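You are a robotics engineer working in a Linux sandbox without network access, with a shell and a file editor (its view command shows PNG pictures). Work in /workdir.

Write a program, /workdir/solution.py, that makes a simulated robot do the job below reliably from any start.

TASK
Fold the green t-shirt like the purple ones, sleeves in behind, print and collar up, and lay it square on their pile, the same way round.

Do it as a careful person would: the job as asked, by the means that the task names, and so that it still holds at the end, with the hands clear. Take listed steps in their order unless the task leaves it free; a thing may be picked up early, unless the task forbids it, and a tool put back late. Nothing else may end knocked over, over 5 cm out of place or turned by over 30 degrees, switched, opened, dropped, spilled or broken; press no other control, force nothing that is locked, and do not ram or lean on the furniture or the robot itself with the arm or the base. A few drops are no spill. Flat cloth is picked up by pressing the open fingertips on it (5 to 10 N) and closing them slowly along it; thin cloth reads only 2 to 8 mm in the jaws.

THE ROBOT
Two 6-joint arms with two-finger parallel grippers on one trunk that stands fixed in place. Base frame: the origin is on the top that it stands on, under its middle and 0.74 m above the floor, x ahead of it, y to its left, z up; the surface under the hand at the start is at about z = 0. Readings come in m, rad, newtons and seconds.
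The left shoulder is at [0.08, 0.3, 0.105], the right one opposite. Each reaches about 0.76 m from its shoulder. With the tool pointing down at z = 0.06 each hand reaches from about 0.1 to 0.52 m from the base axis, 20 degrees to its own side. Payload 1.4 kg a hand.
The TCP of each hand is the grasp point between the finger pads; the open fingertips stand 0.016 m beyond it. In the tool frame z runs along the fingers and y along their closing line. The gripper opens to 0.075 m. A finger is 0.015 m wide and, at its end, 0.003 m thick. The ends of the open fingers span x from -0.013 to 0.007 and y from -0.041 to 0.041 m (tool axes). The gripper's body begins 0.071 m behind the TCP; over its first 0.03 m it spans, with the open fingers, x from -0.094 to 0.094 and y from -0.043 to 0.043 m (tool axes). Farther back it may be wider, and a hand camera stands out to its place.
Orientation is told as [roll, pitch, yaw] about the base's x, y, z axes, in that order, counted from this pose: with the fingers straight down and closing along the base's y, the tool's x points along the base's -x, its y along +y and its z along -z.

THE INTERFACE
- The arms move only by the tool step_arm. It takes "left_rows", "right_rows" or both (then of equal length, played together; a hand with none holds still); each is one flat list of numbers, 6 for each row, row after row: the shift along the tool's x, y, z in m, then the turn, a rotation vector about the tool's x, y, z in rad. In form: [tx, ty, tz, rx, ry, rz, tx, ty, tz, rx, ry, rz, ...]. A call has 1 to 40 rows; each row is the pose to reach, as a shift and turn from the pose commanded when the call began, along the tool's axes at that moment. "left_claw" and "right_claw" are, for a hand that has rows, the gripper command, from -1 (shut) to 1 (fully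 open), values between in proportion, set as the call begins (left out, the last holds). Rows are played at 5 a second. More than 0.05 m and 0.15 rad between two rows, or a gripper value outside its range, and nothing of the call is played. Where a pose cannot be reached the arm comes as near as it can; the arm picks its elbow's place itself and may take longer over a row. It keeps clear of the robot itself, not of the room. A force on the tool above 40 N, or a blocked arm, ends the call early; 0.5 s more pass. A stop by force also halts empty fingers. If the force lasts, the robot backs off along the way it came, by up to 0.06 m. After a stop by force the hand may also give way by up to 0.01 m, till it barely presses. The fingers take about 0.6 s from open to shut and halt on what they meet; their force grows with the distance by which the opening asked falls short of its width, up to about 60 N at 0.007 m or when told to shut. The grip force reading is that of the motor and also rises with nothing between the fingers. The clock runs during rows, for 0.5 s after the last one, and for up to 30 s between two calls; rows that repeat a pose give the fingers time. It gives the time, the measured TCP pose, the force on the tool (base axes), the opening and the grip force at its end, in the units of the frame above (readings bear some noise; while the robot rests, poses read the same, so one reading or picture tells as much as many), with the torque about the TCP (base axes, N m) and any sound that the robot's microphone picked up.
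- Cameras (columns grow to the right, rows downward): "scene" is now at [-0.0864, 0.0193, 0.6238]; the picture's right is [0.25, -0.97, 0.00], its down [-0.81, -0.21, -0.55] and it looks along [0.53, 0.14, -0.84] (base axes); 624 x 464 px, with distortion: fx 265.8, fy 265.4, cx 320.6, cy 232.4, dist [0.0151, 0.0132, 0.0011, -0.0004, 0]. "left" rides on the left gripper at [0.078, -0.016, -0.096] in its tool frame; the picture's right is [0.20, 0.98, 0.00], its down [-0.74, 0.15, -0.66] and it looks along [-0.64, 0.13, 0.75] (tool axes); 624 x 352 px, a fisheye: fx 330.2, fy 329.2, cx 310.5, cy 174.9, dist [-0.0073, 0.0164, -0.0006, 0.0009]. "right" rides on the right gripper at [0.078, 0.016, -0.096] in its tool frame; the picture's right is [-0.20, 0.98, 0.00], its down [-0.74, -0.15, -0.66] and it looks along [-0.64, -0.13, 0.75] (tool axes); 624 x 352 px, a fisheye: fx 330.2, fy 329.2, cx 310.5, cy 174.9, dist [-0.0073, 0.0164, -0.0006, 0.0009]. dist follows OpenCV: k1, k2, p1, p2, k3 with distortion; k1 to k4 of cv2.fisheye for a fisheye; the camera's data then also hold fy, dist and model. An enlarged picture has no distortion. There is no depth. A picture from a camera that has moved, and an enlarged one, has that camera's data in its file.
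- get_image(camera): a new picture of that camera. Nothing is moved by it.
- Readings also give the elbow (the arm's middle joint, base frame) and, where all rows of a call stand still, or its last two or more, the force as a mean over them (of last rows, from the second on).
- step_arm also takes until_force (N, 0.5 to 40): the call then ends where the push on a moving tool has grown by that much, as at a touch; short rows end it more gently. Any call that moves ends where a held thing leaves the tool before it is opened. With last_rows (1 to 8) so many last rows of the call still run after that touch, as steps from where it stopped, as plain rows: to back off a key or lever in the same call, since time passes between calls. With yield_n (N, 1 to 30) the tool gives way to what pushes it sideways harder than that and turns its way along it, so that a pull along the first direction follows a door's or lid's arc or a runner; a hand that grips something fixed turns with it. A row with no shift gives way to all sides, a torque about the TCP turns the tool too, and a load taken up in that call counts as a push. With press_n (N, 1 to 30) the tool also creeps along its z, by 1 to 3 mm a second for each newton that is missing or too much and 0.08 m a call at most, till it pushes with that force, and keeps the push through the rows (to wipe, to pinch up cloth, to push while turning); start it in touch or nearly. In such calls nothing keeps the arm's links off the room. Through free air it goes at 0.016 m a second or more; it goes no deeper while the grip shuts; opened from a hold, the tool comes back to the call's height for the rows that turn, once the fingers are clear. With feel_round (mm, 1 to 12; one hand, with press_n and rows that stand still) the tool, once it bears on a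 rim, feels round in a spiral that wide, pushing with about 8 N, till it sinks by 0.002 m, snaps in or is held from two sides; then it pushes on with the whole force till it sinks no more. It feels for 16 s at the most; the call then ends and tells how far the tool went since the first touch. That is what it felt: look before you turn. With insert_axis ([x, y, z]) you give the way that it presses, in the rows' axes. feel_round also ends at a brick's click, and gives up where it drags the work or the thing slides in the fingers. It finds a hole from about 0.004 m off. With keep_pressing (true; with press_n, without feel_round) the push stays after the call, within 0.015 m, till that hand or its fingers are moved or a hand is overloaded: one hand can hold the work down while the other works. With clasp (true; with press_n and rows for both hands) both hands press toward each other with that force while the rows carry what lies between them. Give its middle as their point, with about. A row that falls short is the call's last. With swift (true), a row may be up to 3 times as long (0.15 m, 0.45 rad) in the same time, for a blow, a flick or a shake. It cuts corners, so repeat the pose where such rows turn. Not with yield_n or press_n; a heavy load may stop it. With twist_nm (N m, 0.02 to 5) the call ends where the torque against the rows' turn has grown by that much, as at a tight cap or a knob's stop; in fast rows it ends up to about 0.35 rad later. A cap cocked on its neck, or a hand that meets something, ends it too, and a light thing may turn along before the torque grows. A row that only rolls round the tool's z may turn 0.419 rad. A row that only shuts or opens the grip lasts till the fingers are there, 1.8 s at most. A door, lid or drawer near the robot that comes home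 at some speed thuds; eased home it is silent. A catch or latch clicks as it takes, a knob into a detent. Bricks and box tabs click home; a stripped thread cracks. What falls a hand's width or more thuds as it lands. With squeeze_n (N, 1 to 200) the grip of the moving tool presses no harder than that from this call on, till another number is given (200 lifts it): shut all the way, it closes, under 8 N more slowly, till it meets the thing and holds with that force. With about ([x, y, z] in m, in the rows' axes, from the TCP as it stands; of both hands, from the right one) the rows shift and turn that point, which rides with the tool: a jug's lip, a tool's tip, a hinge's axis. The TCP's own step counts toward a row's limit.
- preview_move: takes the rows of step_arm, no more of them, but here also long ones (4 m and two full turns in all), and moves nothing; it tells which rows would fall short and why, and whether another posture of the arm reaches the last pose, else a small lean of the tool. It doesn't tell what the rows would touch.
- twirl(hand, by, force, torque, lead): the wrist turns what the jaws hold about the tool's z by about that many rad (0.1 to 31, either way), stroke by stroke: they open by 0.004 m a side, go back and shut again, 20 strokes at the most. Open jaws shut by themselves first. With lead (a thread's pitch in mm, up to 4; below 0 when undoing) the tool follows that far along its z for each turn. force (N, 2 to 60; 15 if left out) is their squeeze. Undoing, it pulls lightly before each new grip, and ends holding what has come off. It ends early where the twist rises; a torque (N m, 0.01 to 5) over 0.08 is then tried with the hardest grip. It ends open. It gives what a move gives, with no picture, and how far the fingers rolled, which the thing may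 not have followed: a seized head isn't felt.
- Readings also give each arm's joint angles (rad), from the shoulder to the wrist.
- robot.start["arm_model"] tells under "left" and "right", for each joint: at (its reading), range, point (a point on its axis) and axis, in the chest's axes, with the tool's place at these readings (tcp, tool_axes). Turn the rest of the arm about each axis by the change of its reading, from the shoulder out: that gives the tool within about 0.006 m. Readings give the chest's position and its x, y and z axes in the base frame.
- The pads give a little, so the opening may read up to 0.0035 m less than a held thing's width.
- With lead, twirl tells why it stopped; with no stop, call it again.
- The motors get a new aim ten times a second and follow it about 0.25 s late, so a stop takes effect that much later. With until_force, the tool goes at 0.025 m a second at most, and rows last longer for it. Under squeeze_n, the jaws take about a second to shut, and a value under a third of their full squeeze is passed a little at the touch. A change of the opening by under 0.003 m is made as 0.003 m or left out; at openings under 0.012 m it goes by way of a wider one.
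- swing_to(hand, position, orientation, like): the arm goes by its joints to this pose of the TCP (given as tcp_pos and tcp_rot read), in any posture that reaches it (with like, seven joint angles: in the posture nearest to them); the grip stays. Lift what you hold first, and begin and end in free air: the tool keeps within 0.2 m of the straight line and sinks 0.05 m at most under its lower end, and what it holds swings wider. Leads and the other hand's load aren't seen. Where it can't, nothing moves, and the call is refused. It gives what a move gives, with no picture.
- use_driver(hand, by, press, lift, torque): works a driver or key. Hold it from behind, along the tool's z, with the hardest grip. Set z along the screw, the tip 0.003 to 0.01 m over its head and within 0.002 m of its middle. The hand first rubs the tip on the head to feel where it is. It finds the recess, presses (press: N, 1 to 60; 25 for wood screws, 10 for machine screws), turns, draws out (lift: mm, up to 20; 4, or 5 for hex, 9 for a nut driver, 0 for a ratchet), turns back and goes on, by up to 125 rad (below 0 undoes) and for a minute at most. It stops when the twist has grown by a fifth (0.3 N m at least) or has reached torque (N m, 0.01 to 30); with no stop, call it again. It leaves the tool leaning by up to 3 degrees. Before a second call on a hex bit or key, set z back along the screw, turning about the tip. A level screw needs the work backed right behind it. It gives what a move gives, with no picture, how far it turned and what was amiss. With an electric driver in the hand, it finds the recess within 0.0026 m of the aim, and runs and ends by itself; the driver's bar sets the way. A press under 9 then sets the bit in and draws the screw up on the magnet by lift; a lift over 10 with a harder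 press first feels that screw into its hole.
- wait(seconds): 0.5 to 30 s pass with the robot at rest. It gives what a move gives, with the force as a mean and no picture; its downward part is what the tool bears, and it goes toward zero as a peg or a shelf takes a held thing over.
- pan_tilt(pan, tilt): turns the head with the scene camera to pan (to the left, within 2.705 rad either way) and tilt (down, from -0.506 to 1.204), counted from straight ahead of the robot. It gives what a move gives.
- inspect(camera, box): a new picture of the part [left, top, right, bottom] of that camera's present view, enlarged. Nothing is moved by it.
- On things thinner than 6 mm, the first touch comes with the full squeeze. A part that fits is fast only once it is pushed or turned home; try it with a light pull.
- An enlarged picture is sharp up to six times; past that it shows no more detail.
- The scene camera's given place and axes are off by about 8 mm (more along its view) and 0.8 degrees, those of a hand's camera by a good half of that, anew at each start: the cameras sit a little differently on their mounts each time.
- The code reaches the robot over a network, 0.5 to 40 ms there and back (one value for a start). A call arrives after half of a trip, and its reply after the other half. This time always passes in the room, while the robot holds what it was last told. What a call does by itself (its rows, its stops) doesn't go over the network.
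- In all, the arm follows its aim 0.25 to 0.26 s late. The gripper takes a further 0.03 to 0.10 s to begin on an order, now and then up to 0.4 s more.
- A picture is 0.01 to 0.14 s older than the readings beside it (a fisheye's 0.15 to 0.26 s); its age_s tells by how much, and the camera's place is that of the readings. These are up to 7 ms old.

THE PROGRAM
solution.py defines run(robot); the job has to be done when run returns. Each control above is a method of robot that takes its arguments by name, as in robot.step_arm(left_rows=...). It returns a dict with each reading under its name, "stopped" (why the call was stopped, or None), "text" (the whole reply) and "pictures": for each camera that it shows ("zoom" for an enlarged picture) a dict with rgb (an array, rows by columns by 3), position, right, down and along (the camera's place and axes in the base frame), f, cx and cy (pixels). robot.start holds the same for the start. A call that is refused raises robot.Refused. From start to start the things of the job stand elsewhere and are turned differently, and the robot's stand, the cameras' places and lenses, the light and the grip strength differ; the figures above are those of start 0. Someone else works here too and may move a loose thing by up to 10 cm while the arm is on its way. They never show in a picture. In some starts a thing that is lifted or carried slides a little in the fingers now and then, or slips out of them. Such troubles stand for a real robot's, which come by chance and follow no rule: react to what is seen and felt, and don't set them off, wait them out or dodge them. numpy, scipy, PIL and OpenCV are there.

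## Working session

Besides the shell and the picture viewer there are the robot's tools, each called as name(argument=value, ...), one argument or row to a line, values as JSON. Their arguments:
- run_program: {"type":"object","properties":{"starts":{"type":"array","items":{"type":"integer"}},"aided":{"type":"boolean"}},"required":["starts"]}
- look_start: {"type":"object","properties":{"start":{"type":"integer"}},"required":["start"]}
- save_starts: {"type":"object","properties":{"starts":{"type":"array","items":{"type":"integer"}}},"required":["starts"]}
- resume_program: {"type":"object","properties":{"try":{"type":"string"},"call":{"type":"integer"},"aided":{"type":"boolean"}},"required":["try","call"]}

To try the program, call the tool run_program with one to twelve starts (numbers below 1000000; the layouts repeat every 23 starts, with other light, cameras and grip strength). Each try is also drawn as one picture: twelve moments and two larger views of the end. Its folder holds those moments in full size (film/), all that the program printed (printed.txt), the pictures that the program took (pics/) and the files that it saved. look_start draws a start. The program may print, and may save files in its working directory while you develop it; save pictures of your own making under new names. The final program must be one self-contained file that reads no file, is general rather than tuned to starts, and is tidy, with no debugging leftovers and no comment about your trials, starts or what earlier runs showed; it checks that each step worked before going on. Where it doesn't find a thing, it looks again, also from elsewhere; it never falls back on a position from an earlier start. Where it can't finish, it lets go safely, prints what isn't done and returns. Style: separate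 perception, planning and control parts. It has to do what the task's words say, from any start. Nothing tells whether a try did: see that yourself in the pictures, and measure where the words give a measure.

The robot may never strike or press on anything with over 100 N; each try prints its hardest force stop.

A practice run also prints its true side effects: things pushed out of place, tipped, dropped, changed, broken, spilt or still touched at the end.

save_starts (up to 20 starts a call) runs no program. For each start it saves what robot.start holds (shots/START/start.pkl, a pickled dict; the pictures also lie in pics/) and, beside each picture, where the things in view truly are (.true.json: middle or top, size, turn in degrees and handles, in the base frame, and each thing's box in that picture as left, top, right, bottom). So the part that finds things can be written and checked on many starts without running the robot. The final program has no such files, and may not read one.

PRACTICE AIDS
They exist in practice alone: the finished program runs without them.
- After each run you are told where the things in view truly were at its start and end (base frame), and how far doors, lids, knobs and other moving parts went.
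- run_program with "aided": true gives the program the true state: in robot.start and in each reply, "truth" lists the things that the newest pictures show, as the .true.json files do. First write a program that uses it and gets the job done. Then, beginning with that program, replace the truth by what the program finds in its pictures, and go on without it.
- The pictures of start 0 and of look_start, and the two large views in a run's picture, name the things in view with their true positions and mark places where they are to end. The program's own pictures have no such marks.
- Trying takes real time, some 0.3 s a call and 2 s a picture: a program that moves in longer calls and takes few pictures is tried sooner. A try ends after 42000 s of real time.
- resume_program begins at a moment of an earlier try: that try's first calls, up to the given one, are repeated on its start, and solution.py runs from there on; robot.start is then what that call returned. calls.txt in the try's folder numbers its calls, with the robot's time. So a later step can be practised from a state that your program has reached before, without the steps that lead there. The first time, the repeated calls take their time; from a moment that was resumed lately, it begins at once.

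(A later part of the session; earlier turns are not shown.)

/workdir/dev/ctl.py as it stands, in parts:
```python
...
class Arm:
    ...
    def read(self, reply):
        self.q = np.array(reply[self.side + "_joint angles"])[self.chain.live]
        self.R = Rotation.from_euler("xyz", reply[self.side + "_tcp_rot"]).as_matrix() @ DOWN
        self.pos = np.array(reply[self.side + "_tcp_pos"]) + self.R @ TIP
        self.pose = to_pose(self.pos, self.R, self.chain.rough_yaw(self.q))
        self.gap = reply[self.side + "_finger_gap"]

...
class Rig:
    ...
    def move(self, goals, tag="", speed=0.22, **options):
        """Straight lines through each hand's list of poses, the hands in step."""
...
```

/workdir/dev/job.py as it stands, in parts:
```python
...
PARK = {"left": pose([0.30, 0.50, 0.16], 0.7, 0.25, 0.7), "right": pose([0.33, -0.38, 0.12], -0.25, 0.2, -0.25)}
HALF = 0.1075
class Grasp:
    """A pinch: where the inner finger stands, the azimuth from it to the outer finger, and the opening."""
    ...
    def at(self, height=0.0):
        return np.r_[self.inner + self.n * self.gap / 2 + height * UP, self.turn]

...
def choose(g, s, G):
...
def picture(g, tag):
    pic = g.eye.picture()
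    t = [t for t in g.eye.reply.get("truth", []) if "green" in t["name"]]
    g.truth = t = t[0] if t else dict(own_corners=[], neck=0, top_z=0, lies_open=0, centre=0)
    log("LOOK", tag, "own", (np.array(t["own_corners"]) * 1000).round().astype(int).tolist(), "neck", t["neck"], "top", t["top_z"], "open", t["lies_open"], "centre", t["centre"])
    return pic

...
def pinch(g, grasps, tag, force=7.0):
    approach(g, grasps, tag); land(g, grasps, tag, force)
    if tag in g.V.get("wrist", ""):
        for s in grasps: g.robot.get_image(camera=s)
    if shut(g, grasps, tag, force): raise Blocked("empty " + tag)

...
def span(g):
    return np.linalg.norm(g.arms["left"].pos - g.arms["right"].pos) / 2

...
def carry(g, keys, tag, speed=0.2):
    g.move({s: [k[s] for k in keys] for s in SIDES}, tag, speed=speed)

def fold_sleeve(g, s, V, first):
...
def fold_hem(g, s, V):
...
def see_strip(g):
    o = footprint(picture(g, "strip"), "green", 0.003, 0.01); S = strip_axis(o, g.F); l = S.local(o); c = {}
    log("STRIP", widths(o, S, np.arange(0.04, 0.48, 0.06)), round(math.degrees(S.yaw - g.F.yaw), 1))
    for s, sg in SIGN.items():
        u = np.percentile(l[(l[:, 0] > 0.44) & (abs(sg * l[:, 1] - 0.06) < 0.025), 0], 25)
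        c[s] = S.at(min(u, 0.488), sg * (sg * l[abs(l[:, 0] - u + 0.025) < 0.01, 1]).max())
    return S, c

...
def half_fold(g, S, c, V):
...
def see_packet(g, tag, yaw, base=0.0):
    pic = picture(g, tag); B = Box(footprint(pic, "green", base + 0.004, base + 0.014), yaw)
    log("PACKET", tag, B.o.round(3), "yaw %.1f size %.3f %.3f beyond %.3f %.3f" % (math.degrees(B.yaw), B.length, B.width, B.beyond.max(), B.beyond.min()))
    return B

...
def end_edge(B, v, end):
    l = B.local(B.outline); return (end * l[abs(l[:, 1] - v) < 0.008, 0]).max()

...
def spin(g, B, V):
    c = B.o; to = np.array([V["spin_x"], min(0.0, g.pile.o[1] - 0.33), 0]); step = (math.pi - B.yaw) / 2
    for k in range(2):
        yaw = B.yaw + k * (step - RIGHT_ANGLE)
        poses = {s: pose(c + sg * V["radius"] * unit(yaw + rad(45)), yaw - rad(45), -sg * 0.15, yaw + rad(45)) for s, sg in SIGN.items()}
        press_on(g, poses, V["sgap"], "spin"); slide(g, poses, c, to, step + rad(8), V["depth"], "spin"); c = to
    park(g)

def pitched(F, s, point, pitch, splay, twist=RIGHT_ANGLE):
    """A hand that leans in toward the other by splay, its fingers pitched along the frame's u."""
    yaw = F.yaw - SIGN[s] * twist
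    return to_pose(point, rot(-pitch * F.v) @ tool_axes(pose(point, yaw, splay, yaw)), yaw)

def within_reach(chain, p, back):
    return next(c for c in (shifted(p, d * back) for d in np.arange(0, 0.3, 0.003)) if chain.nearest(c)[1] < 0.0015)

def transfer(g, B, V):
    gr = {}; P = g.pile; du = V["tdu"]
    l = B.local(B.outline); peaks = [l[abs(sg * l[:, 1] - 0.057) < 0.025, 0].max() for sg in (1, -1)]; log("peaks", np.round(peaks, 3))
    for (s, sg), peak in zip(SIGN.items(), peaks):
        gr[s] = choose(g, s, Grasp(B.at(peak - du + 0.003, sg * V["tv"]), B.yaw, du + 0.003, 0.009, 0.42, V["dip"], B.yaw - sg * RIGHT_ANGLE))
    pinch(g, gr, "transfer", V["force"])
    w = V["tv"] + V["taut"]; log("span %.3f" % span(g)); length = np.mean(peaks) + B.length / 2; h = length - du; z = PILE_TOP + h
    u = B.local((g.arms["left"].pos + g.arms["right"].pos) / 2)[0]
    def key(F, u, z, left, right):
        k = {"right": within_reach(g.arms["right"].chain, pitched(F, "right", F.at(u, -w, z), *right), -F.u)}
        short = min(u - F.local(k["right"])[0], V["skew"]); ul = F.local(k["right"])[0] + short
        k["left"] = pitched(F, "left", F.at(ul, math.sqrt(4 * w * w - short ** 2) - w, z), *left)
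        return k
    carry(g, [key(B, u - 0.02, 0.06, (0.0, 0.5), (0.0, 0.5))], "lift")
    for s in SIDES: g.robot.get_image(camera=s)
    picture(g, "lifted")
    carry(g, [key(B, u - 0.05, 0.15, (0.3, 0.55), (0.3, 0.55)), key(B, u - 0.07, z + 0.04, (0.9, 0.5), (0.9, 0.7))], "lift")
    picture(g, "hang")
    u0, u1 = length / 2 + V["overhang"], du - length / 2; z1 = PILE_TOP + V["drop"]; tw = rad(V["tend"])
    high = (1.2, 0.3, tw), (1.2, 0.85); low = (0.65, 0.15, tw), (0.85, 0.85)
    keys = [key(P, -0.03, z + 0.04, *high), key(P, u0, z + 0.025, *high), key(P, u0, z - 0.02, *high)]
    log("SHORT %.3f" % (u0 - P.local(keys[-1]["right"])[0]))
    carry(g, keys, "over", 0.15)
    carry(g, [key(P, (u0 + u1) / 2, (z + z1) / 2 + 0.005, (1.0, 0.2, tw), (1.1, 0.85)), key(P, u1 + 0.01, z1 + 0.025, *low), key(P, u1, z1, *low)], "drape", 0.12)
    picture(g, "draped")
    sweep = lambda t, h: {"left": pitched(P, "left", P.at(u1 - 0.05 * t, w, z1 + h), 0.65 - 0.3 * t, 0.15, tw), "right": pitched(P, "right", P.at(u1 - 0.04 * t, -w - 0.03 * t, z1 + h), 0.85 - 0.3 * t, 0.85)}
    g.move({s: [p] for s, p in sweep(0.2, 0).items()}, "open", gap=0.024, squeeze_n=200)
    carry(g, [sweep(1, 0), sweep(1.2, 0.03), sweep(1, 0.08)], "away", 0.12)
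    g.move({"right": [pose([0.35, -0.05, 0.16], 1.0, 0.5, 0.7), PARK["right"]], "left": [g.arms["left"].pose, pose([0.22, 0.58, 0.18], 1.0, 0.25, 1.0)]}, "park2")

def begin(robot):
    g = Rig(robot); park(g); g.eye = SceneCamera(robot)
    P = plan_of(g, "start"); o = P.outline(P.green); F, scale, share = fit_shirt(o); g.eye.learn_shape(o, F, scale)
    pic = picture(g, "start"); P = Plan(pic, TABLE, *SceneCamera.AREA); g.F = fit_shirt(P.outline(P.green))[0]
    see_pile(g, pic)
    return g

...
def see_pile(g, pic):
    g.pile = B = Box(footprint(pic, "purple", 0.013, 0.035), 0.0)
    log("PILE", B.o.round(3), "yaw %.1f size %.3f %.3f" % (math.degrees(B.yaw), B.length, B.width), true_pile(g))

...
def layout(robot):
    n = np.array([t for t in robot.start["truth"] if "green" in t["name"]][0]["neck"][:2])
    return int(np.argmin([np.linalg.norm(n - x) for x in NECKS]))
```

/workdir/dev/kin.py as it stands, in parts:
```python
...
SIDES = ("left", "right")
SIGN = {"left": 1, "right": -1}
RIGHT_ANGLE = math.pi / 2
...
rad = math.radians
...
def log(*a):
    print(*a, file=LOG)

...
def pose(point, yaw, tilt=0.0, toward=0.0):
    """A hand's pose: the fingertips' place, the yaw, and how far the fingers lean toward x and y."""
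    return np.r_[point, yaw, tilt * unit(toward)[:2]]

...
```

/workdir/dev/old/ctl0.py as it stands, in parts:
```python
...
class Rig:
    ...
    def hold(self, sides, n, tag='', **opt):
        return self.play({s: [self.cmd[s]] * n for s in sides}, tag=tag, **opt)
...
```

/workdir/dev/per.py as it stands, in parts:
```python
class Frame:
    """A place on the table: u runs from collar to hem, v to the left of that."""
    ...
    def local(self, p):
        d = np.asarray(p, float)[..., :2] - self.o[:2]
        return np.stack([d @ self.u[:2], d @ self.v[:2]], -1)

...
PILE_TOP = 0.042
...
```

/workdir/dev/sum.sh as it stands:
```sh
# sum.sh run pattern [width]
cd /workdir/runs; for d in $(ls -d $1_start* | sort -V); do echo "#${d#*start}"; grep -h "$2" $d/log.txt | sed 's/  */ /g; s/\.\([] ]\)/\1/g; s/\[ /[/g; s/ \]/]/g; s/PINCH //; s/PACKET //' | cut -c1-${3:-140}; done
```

View /workdir/pics/m.png

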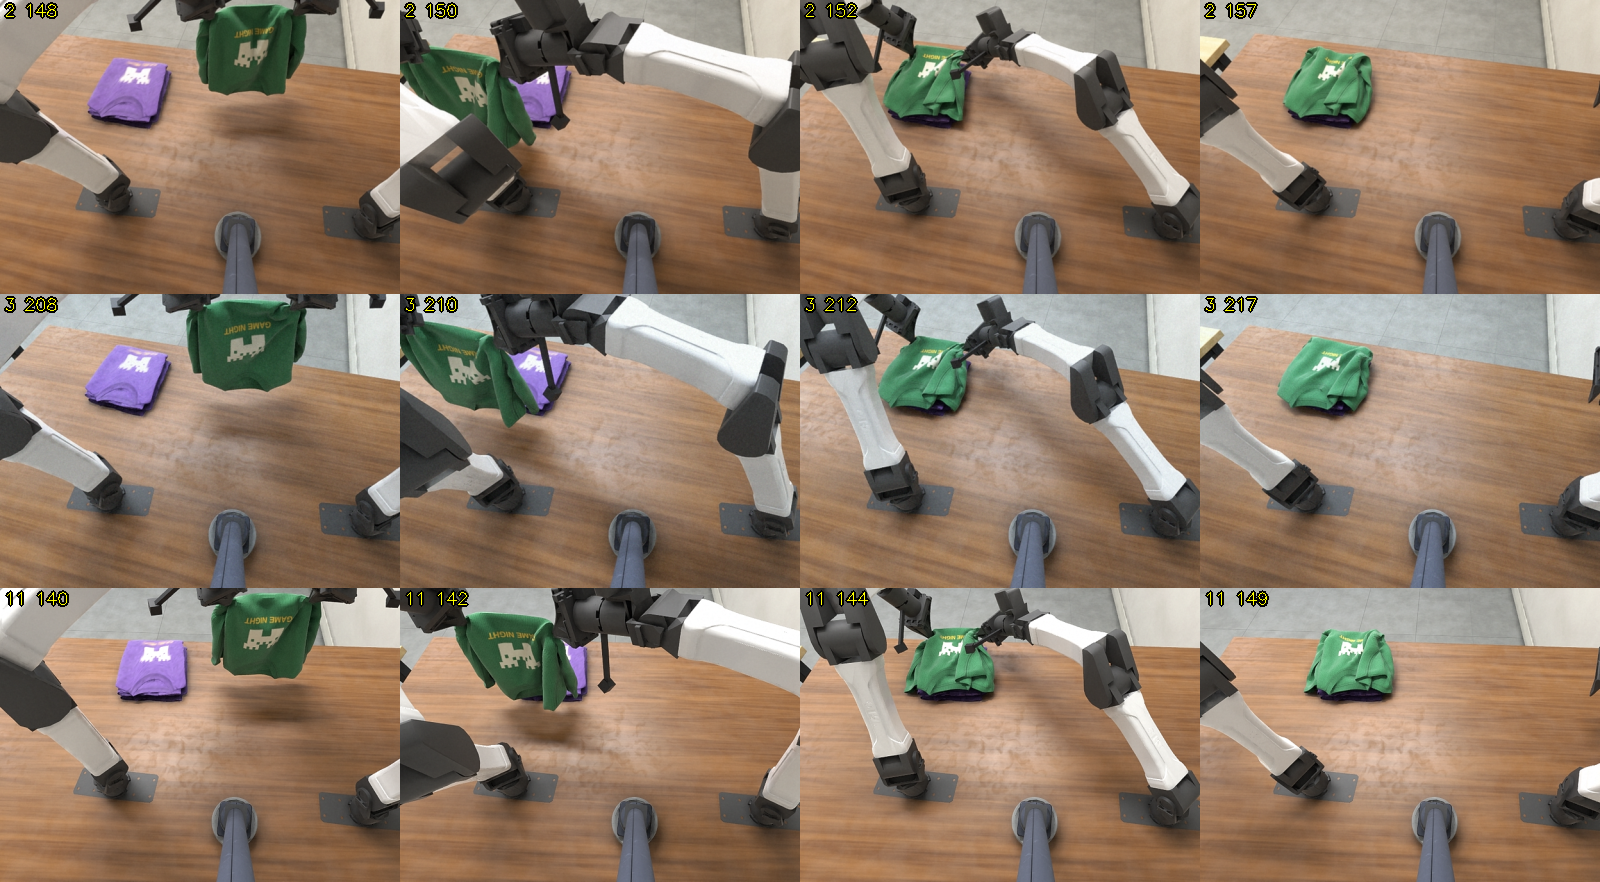

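```bash
cd /workdir/dev && cp job.py old/job_018.py && python3 - <<'E'
s=open('job.py').read()
a=s.index('def transfer('); b=s.index('def begin(')
s=s[:a]+'''def hold(g, F, w, u, z, left, right, skew=0.02):
    """Both hands on a line across a frame, drawn back where the right arm cannot reach."""
    k = {"right": within_reach(g.arms["right"].chain, pitched(F, "right", F.at(u, -w, z), *right), -F.u)}
    ur = F.local(k["right"])[0]
    k["left"] = pitched(F, "left", F.at(min(u, ur + skew), w, z), *left)
    return k

def transfer(g, B, V):
    gr = {}; P = g.pile; du = V["tdu"]
    for s, sg in SIGN.items():
        gr[s] = choose(g, s, Grasp(B.at(du - end_edge(B, sg * 0.065, -1), sg * V["tv"]), B.yaw + math.pi, du + 0.006, 0.009, 0.5 - sg * 0.07, V["dip"], B.yaw - sg * RIGHT_ANGLE))
    pinch(g, gr, "transfer", V["force"])
    w = span(g) + V["taut"]; log("span %.3f" % span(g)); h = B.length - du; z = V["semi"]; top = V["top"]
    u = B.local((g.arms["left"].pos + g.arms["right"].pos) / 2)[0]
    key = lambda F, u, z, left=(0.0, 0.45), right=(0.0, 0.55): hold(g, F, w, u, z, left, right, V["skew"])
    tail = h - z + 0.025; front = -0.122 - V["front"]
    T = Frame(np.array([max(P.at(front - tail, -HALF)[0], 0.125 + tail), B.o[1]]), 0.0)
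    carry(g, [key(B, u, 0.04), key(T, -tail, z)], "lift", 0.12)
    picture(g, "lifted")
    far = math.sqrt(h * h - min(top, z) ** 2) + 0.01
    carry(g, [key(T, -tail / 3, top), key(T, tail / 3, top), key(T, far, min(top, z))], "turn", 0.15)
    picture(g, "flipped")
    side = (0.2, 0.25, rad(80)), (0.5, 0.95)
    carry(g, [key(T, tail + 0.01, z), key(Frame(P.at(front, -0.24), P.yaw), 0, z, (0.1, 0.35), (0.2, 0.65)), key(P, front, z, *side)], "over", 0.12)
    picture(g, "over")
    u1, z1 = 0.122 - du + V["beyond"], PILE_TOP + V["drop"]; low = (0.25, 0.25), (1.05, 0.8)
    keys = [key(P, 0.0, z - 0.01, (0.3, 0.25), (0.9, 0.9)), key(P, u1 - 0.015, z1 + 0.03, *low), key(P, u1, z1, *low)]
    log("SHORT %.3f" % (u1 - P.local(keys[-1]["right"])[0]))
    carry(g, keys, "drape", 0.1)
    picture(g, "draped")
    g.move({s: [g.arms[s].pose] for s in SIDES}, "open", gap=0.024, squeeze_n=200)
    carry(g, [hold(g, P, w + out, u1 + d, z1 + up, (0.3, 0.25), low[1], 0.1) for out, d, up in ((0, 0.015, 0.003), (0.005, 0.03, 0.025), (0.03, 0.02, 0.07))], "away", 0.1)
    g.move({"right": [pose([0.35, -0.05, 0.16], 1.0, 0.5, 0.7), PARK["right"]], "left": [g.arms["left"].pose, pose([0.22, 0.58, 0.18], 0.3, 0.25, 1.0)]}, "park2")

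'''+s[b:]
s=s.replace('step + rad(8)','step + rad(2)')
open('job.py','w').write(s)
E
cat > e13.py <<'E'
def variant(k):
    V = dict(D=0.026, more=0.0, arch=1.0, slant=0.0, hD=0.03, hu=0.02, over=0.018, high=0.005, hsweep=0.03, short=0.016, bsweep=0.025, wrist="transfer",
             radius=0.1, sgap=0.02, depth=0.006, spin_x=0.33, ba=15, bend=155, bite=(0.012, 0.028), bgap=0.04, bdir=110,
             drop=0.022, tdu=0.035, tv=0.078, taut=0.002, skew=0.012, dip=0.1, force=7, semi=0.16, top=0.16, front=0.005, beyond=0.005)
    return V
def finish(g, V):
    B = see_packet(g, "folded", g.F.yaw)
    spin(g, B, V); rest(g, V)
def rest(g, V):
    B = see_packet(g, "turned", 0)
    transfer(g, B, V)
    B = see_packet(g, "placed", g.pile.yaw, PILE_TOP); log("RESULT", g.pile.local(B.o).round(3), round(math.degrees(B.yaw - g.pile.yaw), 1))
def main(robot):
    k = layout(robot); g = begin(robot); g.V = V = variant(k); log(k, V)
    for s in ("right", "left"): fold_sleeve(g, s, V, s == "right")
    see_pile(g, picture(g, "pile"))
    for s in ("right", "left"): fold_hem(g, s, V)
    half_fold(g, *see_strip(g), V); finish(g, V)
E
cat kin.py ctl.py per.py job.py e13.py > ../solution.py; python3 dry.py 0 4 7 11 12 15 18 6
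```

```text
0 83 {'transfer shut': [122, 35, 21, 100], 'drape': [97, 70, 11, 92], 'open': [123, 134, 7, 120], 'away': [120, 137, 22, 123]} ['l [-0. -0. -0.] [ 6. -0. 4.] r [-0. 0. 1.] [0. 0. 0.]', 'l [-0. -0. -0.] [1. 0. 0.] r [-1. -1. 1.] [ 6. 0. 15.]'] [' yaw -90 d 0.00 tilt 0.40', ' yaw 90 d 0.00 tilt 0.56']
4 82 {'transfer shut': [122, 35, 22, 100]} ['l [ 0. -0. -0.] [11. -2. 9.] r [-1. 0. 1.] [ 0. -0. 0.]', 'l [0. 0. 0.] [3. 1. 2.] r [-1. 1. 2.] [0. 0. 0.]'] [' yaw -90 d 0.00 tilt 0.40', ' yaw 90 d 0.00 tilt 0.56']
7 82 {'transfer shut': [124, 34, 21, 101], 'over': [17, 11, 124, 66], 'drape': [34, 17, 35, 78]} ['l [-0. -1. -0.] [17. -4. 11.] r [-0. -0. -0.] [-0. -0. -0.]', 'l [-0. -0. -0.] [8. 1. 4.] r [-0. -0. -0.] [-0. -0. -0.]'] [' yaw -90 d 0.00 tilt 0.40', ' yaw 90 d 0.00 tilt 0.56']
11 80 {'transfer push': [72, 18, 29, 55], 'transfer shut': [123, 26, 22, 99]} ['l [-1. 0. 0.] [-0. 0. 0.] r [ 0. -0. -0.] [0. 0. 0.]', 'l [-0. 0. 0.] [-0. 0. 0.] r [ 0. -0. 0.] [0. 0. 0.]'] [' yaw -90 d 0.00 tilt 0.40', ' yaw 90 d 0.00 tilt 0.56']
12 81 {'transfer shut': [123, 34, 21, 101], 'drape': [105, 98, 15, 96], 'open': [110, 136, 14, 104], 'away': [115, 135, 10, 108]} ['l [-0. 0. -0.] [-0. -0. -0.] r [-1. 0. -0.] [ 0. -0. -0.]', 'l [-0. -0. -0.] [-0. -0. -0.] r [-2. -1. 0.] [ 0. 7. 10.]'] [' yaw -90 d 0.00 tilt 0.40', ' yaw 90 d 0.00 tilt 0.56']
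15 84 {'transfer shut': [123, 34, 22, 101], 'drape': [49, 52, 11, 93], 'open': [107, 125, 13, 107], 'away': [113, 127, 11, 112]} ['l [-0. -0. -0.] [16. 1. 10.] r [-1. 0. 2.] [1. 1. 7.]', 'l [-5. -2. -0.] [10. 3. 3.] r [-1. 0. 4.] [ 8. -1. 17.]'] [' yaw -90 d 0.00 tilt 0.40', ' yaw 90 d 0.00 tilt 0.56']
18 81 {'transfer shut': [123, 35, 21, 100], 'drape': [55, 36, 20, 85], 'open': [102, 111, 19, 99], 'away': [110, 113, 16, 107]} ['l [ 1. -0. -0.] [13. -3. 9.] r [ 0. -0. -0.] [0. 0. 0.]', 'l [ 1. -0. 0.] [6. 1. 3.] r [ 0. -1. 1.] [ 4. -0. 9.]'] [' yaw -90 d 0.00 tilt 0.40', ' yaw 90 d 0.00 tilt 0.56']
6 82 {'transfer shut': [124, 34, 20, 101]} ['l [-0. 0. -0.] [-0. -0. 0.] r [ 0. -0. -1.] [-0. 0. -0.]', 'l [-1. 0. -0.] [-0. 1. 0.] r [ 0. -0. -1.] [-0. 0. -0.]'] [' yaw -90 d 0.00 tilt 0.40', ' yaw 90 d 0.00 tilt 0.56']
```

```bash
cd /workdir/dev && python3 tv.py 8 0.008 0.04,0.62,-0.17,0.2 0.56 018/0,1,2,4,6,8,13,3,5,7,9,11:strip,folded
```

```text
(no output)
```

View /workdir/pics/m.png

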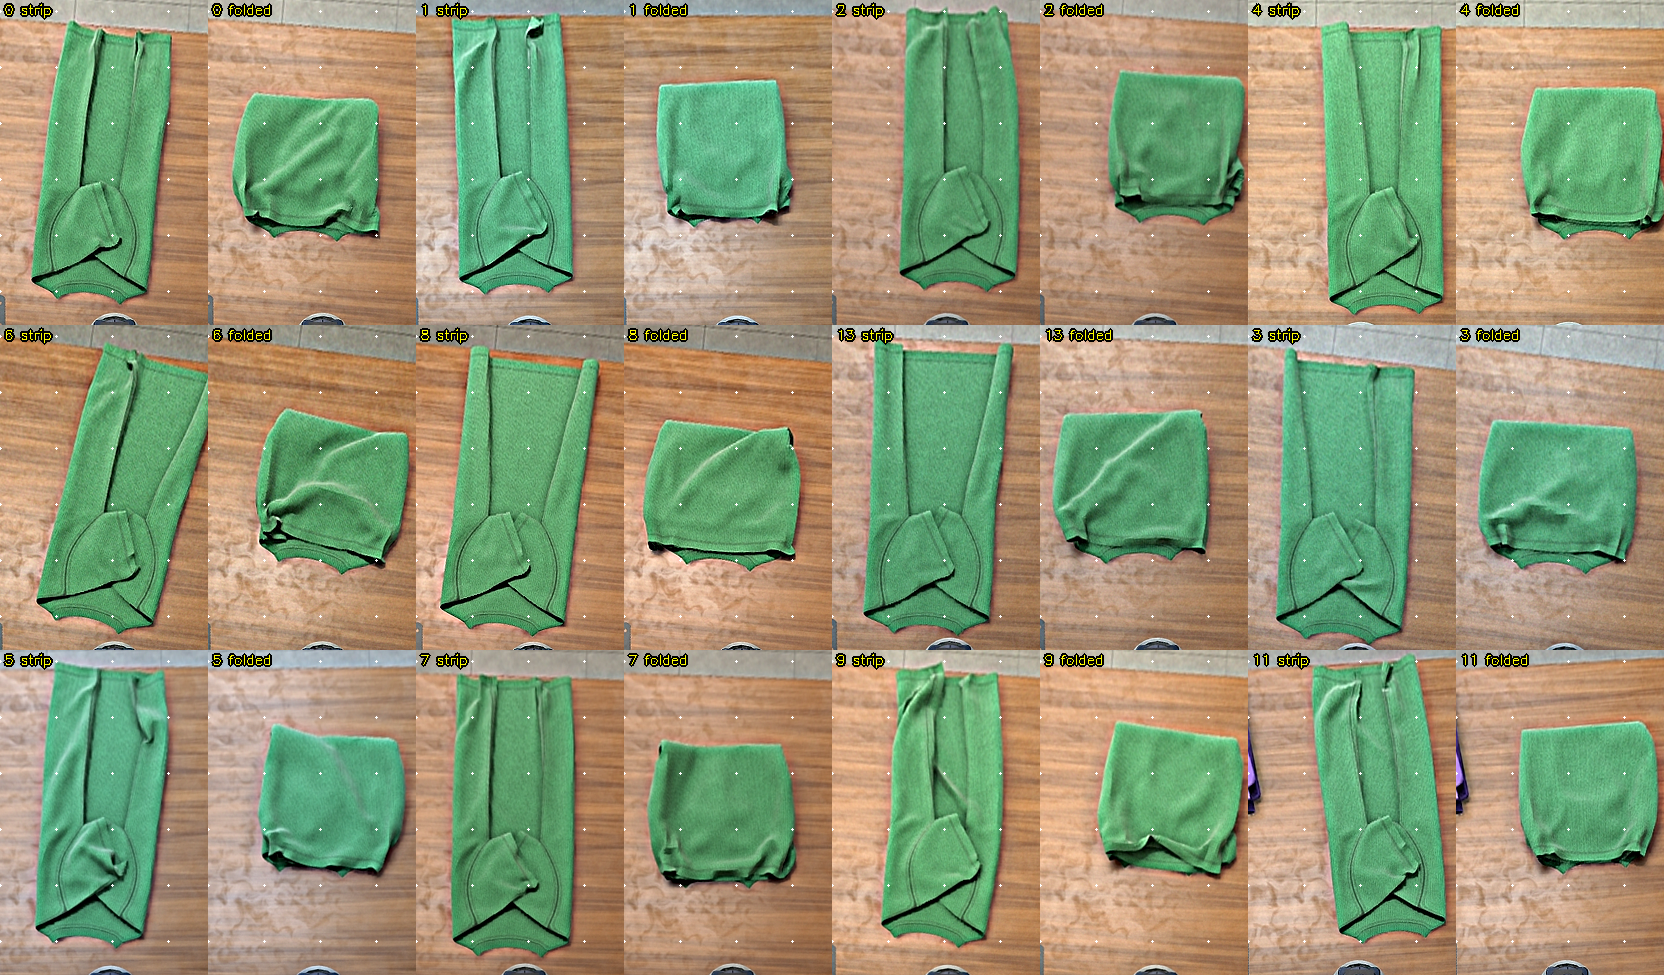

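```bash
cd /workdir/dev && python3 - <<'E'
s=open('e13.py').read()
s=s.replace("    return V\n","    V.update(top=(0.11, 0.16, 0.195)[k % 3], semi=(0.16, 0.13)[k // 3 % 2], tdu=(0.035, 0.042)[k % 2])\n    return V\n",1)
s=s.replace('    half_fold(g, *see_strip(g), V)','    log("EYE", g.eye.error.round(5).tolist())\n    half_fold(g, *see_strip(g), V)')
open('e13.py','w').write(s)
E
cat kin.py ctl.py per.py job.py e13.py > ../solution.py; python3 dry.py 3 4 5 | cut -c1-200
```

```text
3 82 {'transfer shut': [124, 41, 20, 100]} ['l [-0. -0. 0.] [ 8. -1. 5.] r [-0. -0. -0.] [-0. 0. 0.]', 'l [-0. 0. 0.] [2. 0. 1.] r [-0. -0. -0.] [-0. 0. -0.]'] [' yaw -90 d 0.00 tilt 0.40', ' yaw 90 d
4 82 {'transfer shut': [122, 35, 22, 100]} ['l [ 0. -0. -0.] [11. -2. 8.] r [-1. 0. 1.] [ 0. -0. 0.]', 'l [0. 0. 0.] [3. 1. 2.] r [-1. 1. 2.] [0. 0. 0.]'] [' yaw -90 d 0.00 tilt 0.40', ' yaw 90 d 0.00
5 83 {'transfer shut': [124, 40, 20, 100], 'open': [106, 137, 21, 101], 'away': [112, 139, 17, 107]} ['l [-0. -0. -0.] [ 5. -0. 3.] r [-0. -0. -1.] [-0. -0. -0.]', 'l [ 0. -0. -0.] [1. 0. 0.] r [-1. -
```

run_program(
  starts=[0,1,2,3,4,5,6,7,8,9,11,13],
  aided=true,
)

```text
start 0: the program ran to its end; ended at 165 s after 138 calls; force stops 0; side effects: none; picture: runs/019_start0/film.png
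truly, at the start (base frame, m): green t-shirt middle [0.311, 0.027, 0.002], its own corners (two of the hem, then the upper outer ends) [[0.586, 0.185, 0.002], [0.554, -0.178, 0.003], [0.16, -0.235, 0.003], [0.209, 0.311, 0.003]], the middle of its top edge [0.088, 0.047, 0.002], 100% lying open; folded purple t-shirt middle [0.46, 0.408, 0.031], turned 89.0 degrees; folded purple t-shirt middle [0.454, 0.401, 0.01], turned 87.0 degrees
truly, at the end (base frame, m): green t-shirt middle [0.469, 0.389, 0.056], its own corners (two of the hem, then the upper outer ends) [[0.391, 0.264, 0.009], [0.423, 0.323, 0.03], [0.423, 0.363, 0.071], [0.396, 0.414, 0.046]], the middle of its top edge [0.34, 0.404, 0.043], 25% lying open; folded purple t-shirt middle [0.455, 0.425, 0.031], turned 82.0 degrees; folded purple t-shirt middle [0.453, 0.402, 0.01], turned 86.0 degrees

start 1: the program ran to its end; ended at 173 s after 181 calls; force stops 0; side effects: none; picture: runs/019_start1/film.png
truly, at the start (base frame, m): green t-shirt middle [0.33, 0.027, 0.002], its own corners (two of the hem, then the upper outer ends) [[0.588, 0.212, 0.002], [0.591, -0.153, 0.003], [0.205, -0.248, 0.003], [0.201, 0.301, 0.003]], the middle of its top edge [0.106, 0.025, 0.002], 100% lying open; folded purple t-shirt middle [0.408, 0.405, 0.031], turned 99.0 degrees; folded purple t-shirt middle [0.403, 0.398, 0.01], turned 96.0 degrees
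truly, at the end (base frame, m): green t-shirt middle [0.433, 0.389, 0.049], its own corners (two of the hem, then the upper outer ends) [[0.395, 0.232, 0.015], [0.286, 0.477, 0.044], [0.425, 0.333, 0.055], [0.383, 0.421, 0.047]], the middle of its top edge [0.316, 0.333, 0.043], 33% lying open; folded purple t-shirt middle [0.408, 0.405, 0.031], turned 99.0 degrees; folded purple t-shirt middle [0.403, 0.398, 0.01], turned 96.0 degrees

start 2: the program ran to its end; ended at 191 s after 149 calls; force stops 0; side effects: none; picture: runs/019_start2/film.png
truly, at the start (base frame, m): green t-shirt middle [0.317, -0.022, 0.002], its own corners (two of the hem, then the upper outer ends) [[0.589, 0.14, 0.002], [0.562, -0.223, 0.003], [0.169, -0.286, 0.003], [0.211, 0.261, 0.003]], the middle of its top edge [0.093, -0.005, 0.002], 100% lying open; folded purple t-shirt middle [0.393, 0.363, 0.031], turned 89.0 degrees; folded purple t-shirt middle [0.387, 0.357, 0.01], turned 86.0 degrees
truly, at the end (base frame, m): green t-shirt middle [0.406, 0.348, 0.049], its own corners (two of the hem, then the upper outer ends) [[0.333, 0.201, 0.002], [0.303, 0.453, 0.043], [0.38, 0.302, 0.052], [0.358, 0.386, 0.048]], the middle of its top edge [0.275, 0.329, 0.042], 33% lying open; folded purple t-shirt middle [0.393, 0.363, 0.031], turned 89.0 degrees; folded purple t-shirt middle [0.388, 0.357, 0.01], turned 86.0 degrees

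start 3: the program ran to its end; ended at 173 s after 158 calls; force stops 0; side effects: none; picture: runs/019_start3/film.png
truly, at the start (base frame, m): green t-shirt middle [0.299, 0.016, 0.002], its own corners (two of the hem, then the upper outer ends) [[0.581, 0.161, 0.002], [0.531, -0.2, 0.003], [0.136, -0.238, 0.003], [0.211, 0.306, 0.003]], the middle of its top edge [0.077, 0.047, 0.002], 100% lying open; folded purple t-shirt middle [0.432, 0.361, 0.031], turned 83.0 degrees; folded purple t-shirt middle [0.425, 0.356, 0.01], turned 80.0 degrees
truly, at the end (base frame, m): green t-shirt middle [0.455, 0.333, 0.055], its own corners (two of the hem, then the upper outer ends) [[0.373, 0.236, 0.002], [0.386, 0.36, 0.047], [0.419, 0.295, 0.058], [0.426, 0.379, 0.069]], the middle of its top edge [0.328, 0.327, 0.048], 26% lying open; folded purple t-shirt middle [0.432, 0.362, 0.031], turned 82.0 degrees; folded purple t-shirt middle [0.425, 0.356, 0.01], turned 80.0 degrees

start 4: the program ran to its end; ended at 174 s after 169 calls; force stops 0; side effects: none; picture: runs/019_start4/film.png
truly, at the start (base frame, m): green t-shirt middle [0.305, -0.035, 0.002], its own corners (two of the hem, then the upper outer ends) [[0.567, 0.145, 0.002], [0.563, -0.219, 0.003], [0.176, -0.308, 0.003], [0.181, 0.241, 0.003]], the middle of its top edge [0.081, -0.033, 0.002], 100% lying open; folded purple t-shirt middle [0.379, 0.356, 0.031], turned 83.0 degrees; folded purple t-shirt middle [0.372, 0.35, 0.01], turned 80.0 degrees
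truly, at the end (base frame, m): green t-shirt middle [0.38, 0.323, 0.051], its own corners (two of the hem, then the upper outer ends) [[0.289, 0.212, 0.015], [0.317, 0.312, 0.022], [0.331, 0.298, 0.053], [0.373, 0.358, 0.047]], the middle of its top edge [0.274, 0.348, 0.034], 25% lying open; folded purple t-shirt middle [0.389, 0.409, 0.031], turned 60.0 degrees; folded purple t-shirt middle [0.374, 0.365, 0.01], turned 74.0 degrees

start 5: the program ran to its end; ended at 172 s after 147 calls; force stops 0; side effects: none; picture: runs/019_start5/film.png
truly, at the start (base frame, m): green t-shirt middle [0.325, 0.017, 0.002], its own corners (two of the hem, then the upper outer ends) [[0.585, 0.199, 0.002], [0.584, -0.166, 0.003], [0.197, -0.257, 0.003], [0.198, 0.292, 0.003]], the middle of its top edge [0.101, 0.018, 0.002], 100% lying open; folded purple t-shirt middle [0.461, 0.394, 0.031], turned 88.0 degrees; folded purple t-shirt middle [0.455, 0.388, 0.01], turned 86.0 degrees
truly, at the end (base frame, m): green t-shirt middle [0.449, 0.407, 0.05], its own corners (two of the hem, then the upper outer ends) [[0.374, 0.28, 0.003], [0.371, 0.538, 0.002], [0.424, 0.373, 0.051], [0.396, 0.444, 0.046]], the middle of its top edge [0.335, 0.433, 0.024], 32% lying open; folded purple t-shirt middle [0.462, 0.395, 0.031], turned 88.0 degrees; folded purple t-shirt middle [0.455, 0.388, 0.01], turned 86.0 degrees

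start 6: the program ran to its end; ended at 146 s after 102 calls; force stops 0; side effects: none; picture: runs/019_start6/film.png
truly, at the start (base frame, m): green t-shirt middle [0.306, 0.006, 0.002], its own corners (two of the hem, then the upper outer ends) [[0.588, 0.153, 0.002], [0.539, -0.209, 0.003], [0.143, -0.249, 0.003], [0.216, 0.296, 0.003]], the middle of its top edge [0.084, 0.036, 0.002], 100% lying open; folded purple t-shirt middle [0.489, 0.35, 0.031], turned 86.0 degrees; folded purple t-shirt middle [0.483, 0.344, 0.01], turned 84.0 degrees
truly, at the end (base frame, m): green t-shirt middle [0.516, 0.319, 0.05], its own corners (two of the hem, then the upper outer ends) [[0.46, 0.16, 0.008], [0.427, 0.311, 0.043], [0.489, 0.293, 0.053], [0.472, 0.371, 0.067]], the middle of its top edge [0.39, 0.293, 0.045], 28% lying open; folded purple t-shirt middle [0.489, 0.35, 0.031], turned 86.0 degrees; folded purple t-shirt middle [0.483, 0.344, 0.01], turned 84.0 degrees

start 7: the program ran to its end; ended at 166 s after 144 calls; force stops 0; side effects: none; picture: runs/019_start7/film.png
truly, at the start (base frame, m): green t-shirt middle [0.304, 0.017, 0.002], its own corners (two of the hem, then the upper outer ends) [[0.573, 0.187, 0.002], [0.555, -0.177, 0.003], [0.164, -0.251, 0.003], [0.191, 0.298, 0.003]], the middle of its top edge [0.081, 0.028, 0.002], 100% lying open; folded purple t-shirt middle [0.362, 0.417, 0.031], turned 87.0 degrees; folded purple t-shirt middle [0.356, 0.411, 0.01], turned 84.0 degrees
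truly, at the end (base frame, m): green t-shirt middle [0.382, 0.396, 0.054], its own corners (two of the hem, then the upper outer ends) [[0.326, 0.274, 0.007], [0.283, 0.442, 0.046], [0.34, 0.357, 0.053], [0.351, 0.427, 0.074]], the middle of its top edge [0.253, 0.376, 0.046], 27% lying open; folded purple t-shirt middle [0.362, 0.417, 0.031], turned 87.0 degrees; folded purple t-shirt middle [0.356, 0.411, 0.01], turned 84.0 degrees

start 8: the program ran to its end; ended at 180 s after 132 calls; force stops 0; side effects: none; picture: runs/019_start8/film.png
truly, at the start (base frame, m): green t-shirt middle [0.315, 0.022, 0.002], its own corners (two of the hem, then the upper outer ends) [[0.59, 0.179, 0.002], [0.556, -0.184, 0.003], [0.162, -0.239, 0.003], [0.214, 0.307, 0.003]], the middle of its top edge [0.092, 0.043, 0.002], 100% lying open; folded purple t-shirt middle [0.396, 0.414, 0.031], turned 90.0 degrees; folded purple t-shirt middle [0.391, 0.408, 0.01], turned 87.0 degrees
truly, at the end (base frame, m): green t-shirt middle [0.396, 0.395, 0.057], its own corners (two of the hem, then the upper outer ends) [[0.331, 0.277, 0.008], [0.357, 0.387, 0.043], [0.34, 0.395, 0.078], [0.363, 0.408, 0.051]], the middle of its top edge [0.264, 0.429, 0.04], 29% lying open; folded purple t-shirt middle [0.396, 0.414, 0.031], turned 90.0 degrees; folded purple t-shirt middle [0.39, 0.407, 0.01], turned 88.0 degrees

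start 9: the program ran to its end; ended at 191 s after 161 calls; force stops 0; side effects: none; picture: runs/019_start9/film.png
truly, at the start (base frame, m): green t-shirt middle [0.317, 0.012, 0.002], its own corners (two of the hem, then the upper outer ends) [[0.586, 0.18, 0.002], [0.567, -0.184, 0.003], [0.176, -0.255, 0.003], [0.205, 0.293, 0.003]], the middle of its top edge [0.094, 0.024, 0.002], 100% lying open; folded purple t-shirt middle [0.444, 0.38, 0.031], turned 89.0 degrees; folded purple t-shirt middle [0.439, 0.374, 0.01], turned 87.0 degrees
truly, at the end (base frame, m): green t-shirt middle [0.457, 0.38, 0.049], its own corners (two of the hem, then the upper outer ends) [[0.335, 0.279, 0.048], [0.34, 0.489, 0.005], [0.446, 0.324, 0.051], [0.452, 0.447, 0.046]], the middle of its top edge [0.333, 0.363, 0.044], 31% lying open; folded purple t-shirt middle [0.444, 0.38, 0.031], turned 89.0 degrees; folded purple t-shirt middle [0.439, 0.374, 0.01], turned 87.0 degrees

start 11: the program ran to its end; ended at 168 s after 120 calls; force stops 0; side effects: none; picture: runs/019_start11/film.png
truly, at the start (base frame, m): green t-shirt middle [0.325, -0.034, 0.002], its own corners (two of the hem, then the upper outer ends) [[0.572, 0.165, 0.002], [0.597, -0.199, 0.003], [0.217, -0.317, 0.003], [0.18, 0.231, 0.003]], the middle of its top edge [0.102, -0.05, 0.002], 100% lying open; folded purple t-shirt middle [0.433, 0.299, 0.031], turned 100.0 degrees; folded purple t-shirt middle [0.428, 0.291, 0.01], turned 97.0 degrees
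truly, at the end (base frame, m): green t-shirt middle [0.453, 0.284, 0.051], its own corners (two of the hem, then the upper outer ends) [[0.409, 0.141, 0.013], [0.307, 0.371, 0.045], [0.436, 0.223, 0.052], [0.397, 0.308, 0.046]], the middle of its top edge [0.336, 0.238, 0.043], 31% lying open; folded purple t-shirt middle [0.44, 0.301, 0.031], turned 100.0 degrees; folded purple t-shirt middle [0.429, 0.292, 0.01], turned 97.0 degrees

start 13: the program ran to its end; ended at 149 s after 232 calls; force stops 0; side effects: none; picture: runs/019_start13/film.png
truly, at the start (base frame, m): green t-shirt middle [0.308, 0.03, 0.002], its own corners (two of the hem, then the upper outer ends) [[0.578, 0.198, 0.002], [0.557, -0.167, 0.003], [0.166, -0.237, 0.003], [0.197, 0.311, 0.003]], the middle of its top edge [0.084, 0.043, 0.002], 100% lying open; folded purple t-shirt middle [0.431, 0.39, 0.031], turned 88.0 degrees; folded purple t-shirt middle [0.425, 0.384, 0.01], turned 86.0 degrees
truly, at the end (base frame, m): green t-shirt middle [0.452, 0.376, 0.05], its own corners (two of the hem, then the upper outer ends) [[0.413, 0.199, 0.01], [0.375, 0.386, 0.043], [0.429, 0.353, 0.051], [0.406, 0.414, 0.066]], the middle of its top edge [0.313, 0.372, 0.045], 32% lying open; folded purple t-shirt middle [0.431, 0.39, 0.031], turned 88.0 degrees; folded purple t-shirt middle [0.425, 0.384, 0.01], turned 86.0 degrees
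```

```bash
cd /workdir/dev; bash sum.sh 019 "PINCH tr\|RESULT" 110 | paste - - - ; python3 mm.py 5 330 019/0:-5,-4,-3,-2,-1 019/1:-5,-4,-3,-2,-1 019/2:-5,-4,-3,-2,-1 019/9:-5,-4,-3,-2,-1
```

```text
#0	transfer left gap 0.0039 moved 8 miss [4 -2 9] right gap 0.0047 moved 16 miss [8 7 9]	RESULT [0.015 -0.018] 21.3
#1	transfer left gap 0.0056 moved 16 miss [3 -1 6] right gap 0.0070 moved 27 miss [-2 1 13]	RESULT [0.018 -0.008] 18.0
#2	transfer left gap 0.0058 moved 12 miss [2 1 6] right gap 0.0061 moved 15 miss [5 9 12]	RESULT [0.008 -0.015] 8.9
#3	transfer left gap 0.0072 moved 25 miss [-1 2 6] right gap 0.0079 moved 28 miss [2 0 11]	RESULT [0.022 -0.018] 11.4
#4	transfer left gap 0.0058 moved 10 miss [8 -4 11] right gap 0.0028 moved 15 miss [0 -1 1]	RESULT [0.008 -0.048] 24.5
#5	transfer left gap 0.0062 moved 21 miss [4 -0 3] right gap 0.0028 moved 23 miss [1 7 20]	RESULT [-0.008 -0.009] 5.2
#6	transfer left gap 0.0034 moved 15 miss [3 1 4] right gap 0.0060 moved 16 miss [6 7 15]	RESULT [0.024 -0.036] 28.8
#7	transfer left gap 0.0065 moved 18 miss [4 -3 8] right gap 0.0076 moved 25 miss [9 11 15]	RESULT [0.018 -0.025] 24.9
#8	transfer left gap 0.0047 moved 9 miss [-2 2 10] right gap 0.0042 moved 11 miss [8 16 19]	RESULT [0.005 -0.035] 20.5
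#9	transfer left gap 0.0047 moved 19 miss [2 6 -3] right gap 0.0079 moved 20 miss [1 0 8]	RESULT [0.012 -0.006] 8.7
#11	transfer left gap 0.0063 moved 22 miss [2 -2 7] right gap 0.0063 moved 19 miss [0 -2 5]	RESULT [0.019 -0.013] 12.9
#13	transfer left gap 0.0076 moved 19 miss [-3 4 6] right gap 0.0066 moved 23 miss [-1 -5 13]	RESULT [0.024 -0.033] 29.9
```

View /workdir/pics/m.png

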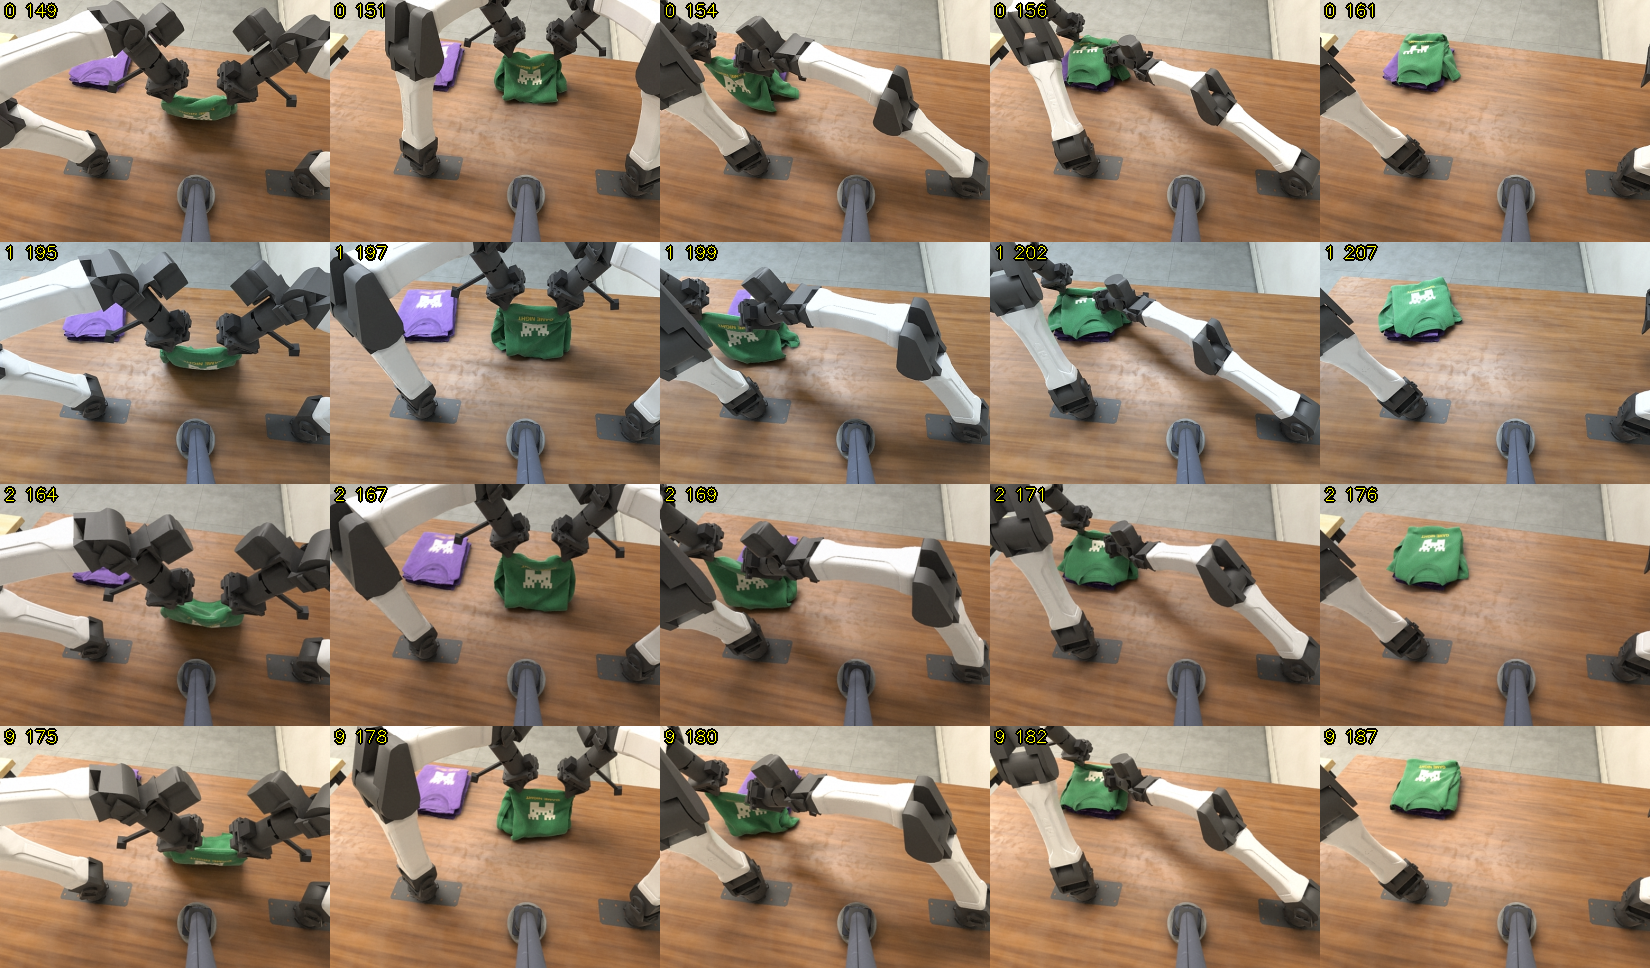

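```bash
cd /workdir/dev && python3 tv.py 6 0.01 0.15,0.55,-0.2,0.2 0.68 019:flipped && cp ../pics/m.png /tmp/a.png && python3 tv.py 6 0.05 0.24,0.64,0.15,0.55 0.68 019:placed && python3 -c "
import cv2,numpy as np
a=cv2.imread('/tmp/a.png');b=cv2.imread('/workdir/pics/m.png');w=min(a.shape[1],b.shape[1]);cv2.imwrite('/workdir/pics/m.png',np.vstack([a[:,:w],b[:,:w]]))"; bash sum.sh 019 "LOOK flipped" 100 | paste - -
```

```text
#0	LOOK flipped own [[413, -105, 2], [366, 99, 2], [371, -45, 22], [370, 58, 19]] neck [0.351, 0.011, 0
#1	LOOK flipped own [[297, -90, 2], [305, 103, 2], [326, -53, 48], [332, 50, 39]] neck [0.292, -0.013, 
#2	LOOK flipped own [[259, -97, 2], [234, 79, 9], [278, -52, 37], [281, 33, 26]] neck [0.253, -0.017, 0
#3	LOOK flipped own [[331, -100, 2], [310, 79, 5], [296, -43, 37], [312, 47, 34]] neck [0.32, -0.005, 0
#4	LOOK flipped own [[263, -78, 1], [338, 88, 3], [288, -23, 28], [302, 74, 30]] neck [0.289, 0.008, 0.
#5	LOOK flipped own [[297, -83, 5], [282, 103, 2], [320, -58, 21], [296, 11, 23]] neck [0.275, -0.04, 0
#6	LOOK flipped own [[429, -91, 12], [385, 109, 2], [393, -57, 28], [394, 33, 22]] neck [0.414, -0.015,
#7	LOOK flipped own [[219, -72, 14], [241, 83, 9], [229, -47, 47], [253, 38, 50]] neck [0.244, -0.011, 
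#8	LOOK flipped own [[281, -114, 2], [280, 109, 9], [254, -12, 27], [277, 57, 14]] neck [0.281, 0.025, 
#9	LOOK flipped own [[371, -40, 2], [315, 91, 2], [333, -71, 39], [351, 55, 34]] neck [0.32, -0.007, 0.
#11	LOOK flipped own [[284, -128, 2], [293, 73, 2], [336, -87, 26], [335, 7, 15]] neck [0.278, -0.049, 0
#13	LOOK flipped own [[336, -163, 5], [323, 113, 1], [338, -36, 51], [334, 37, 39]] neck [0.308, -0.001,
```

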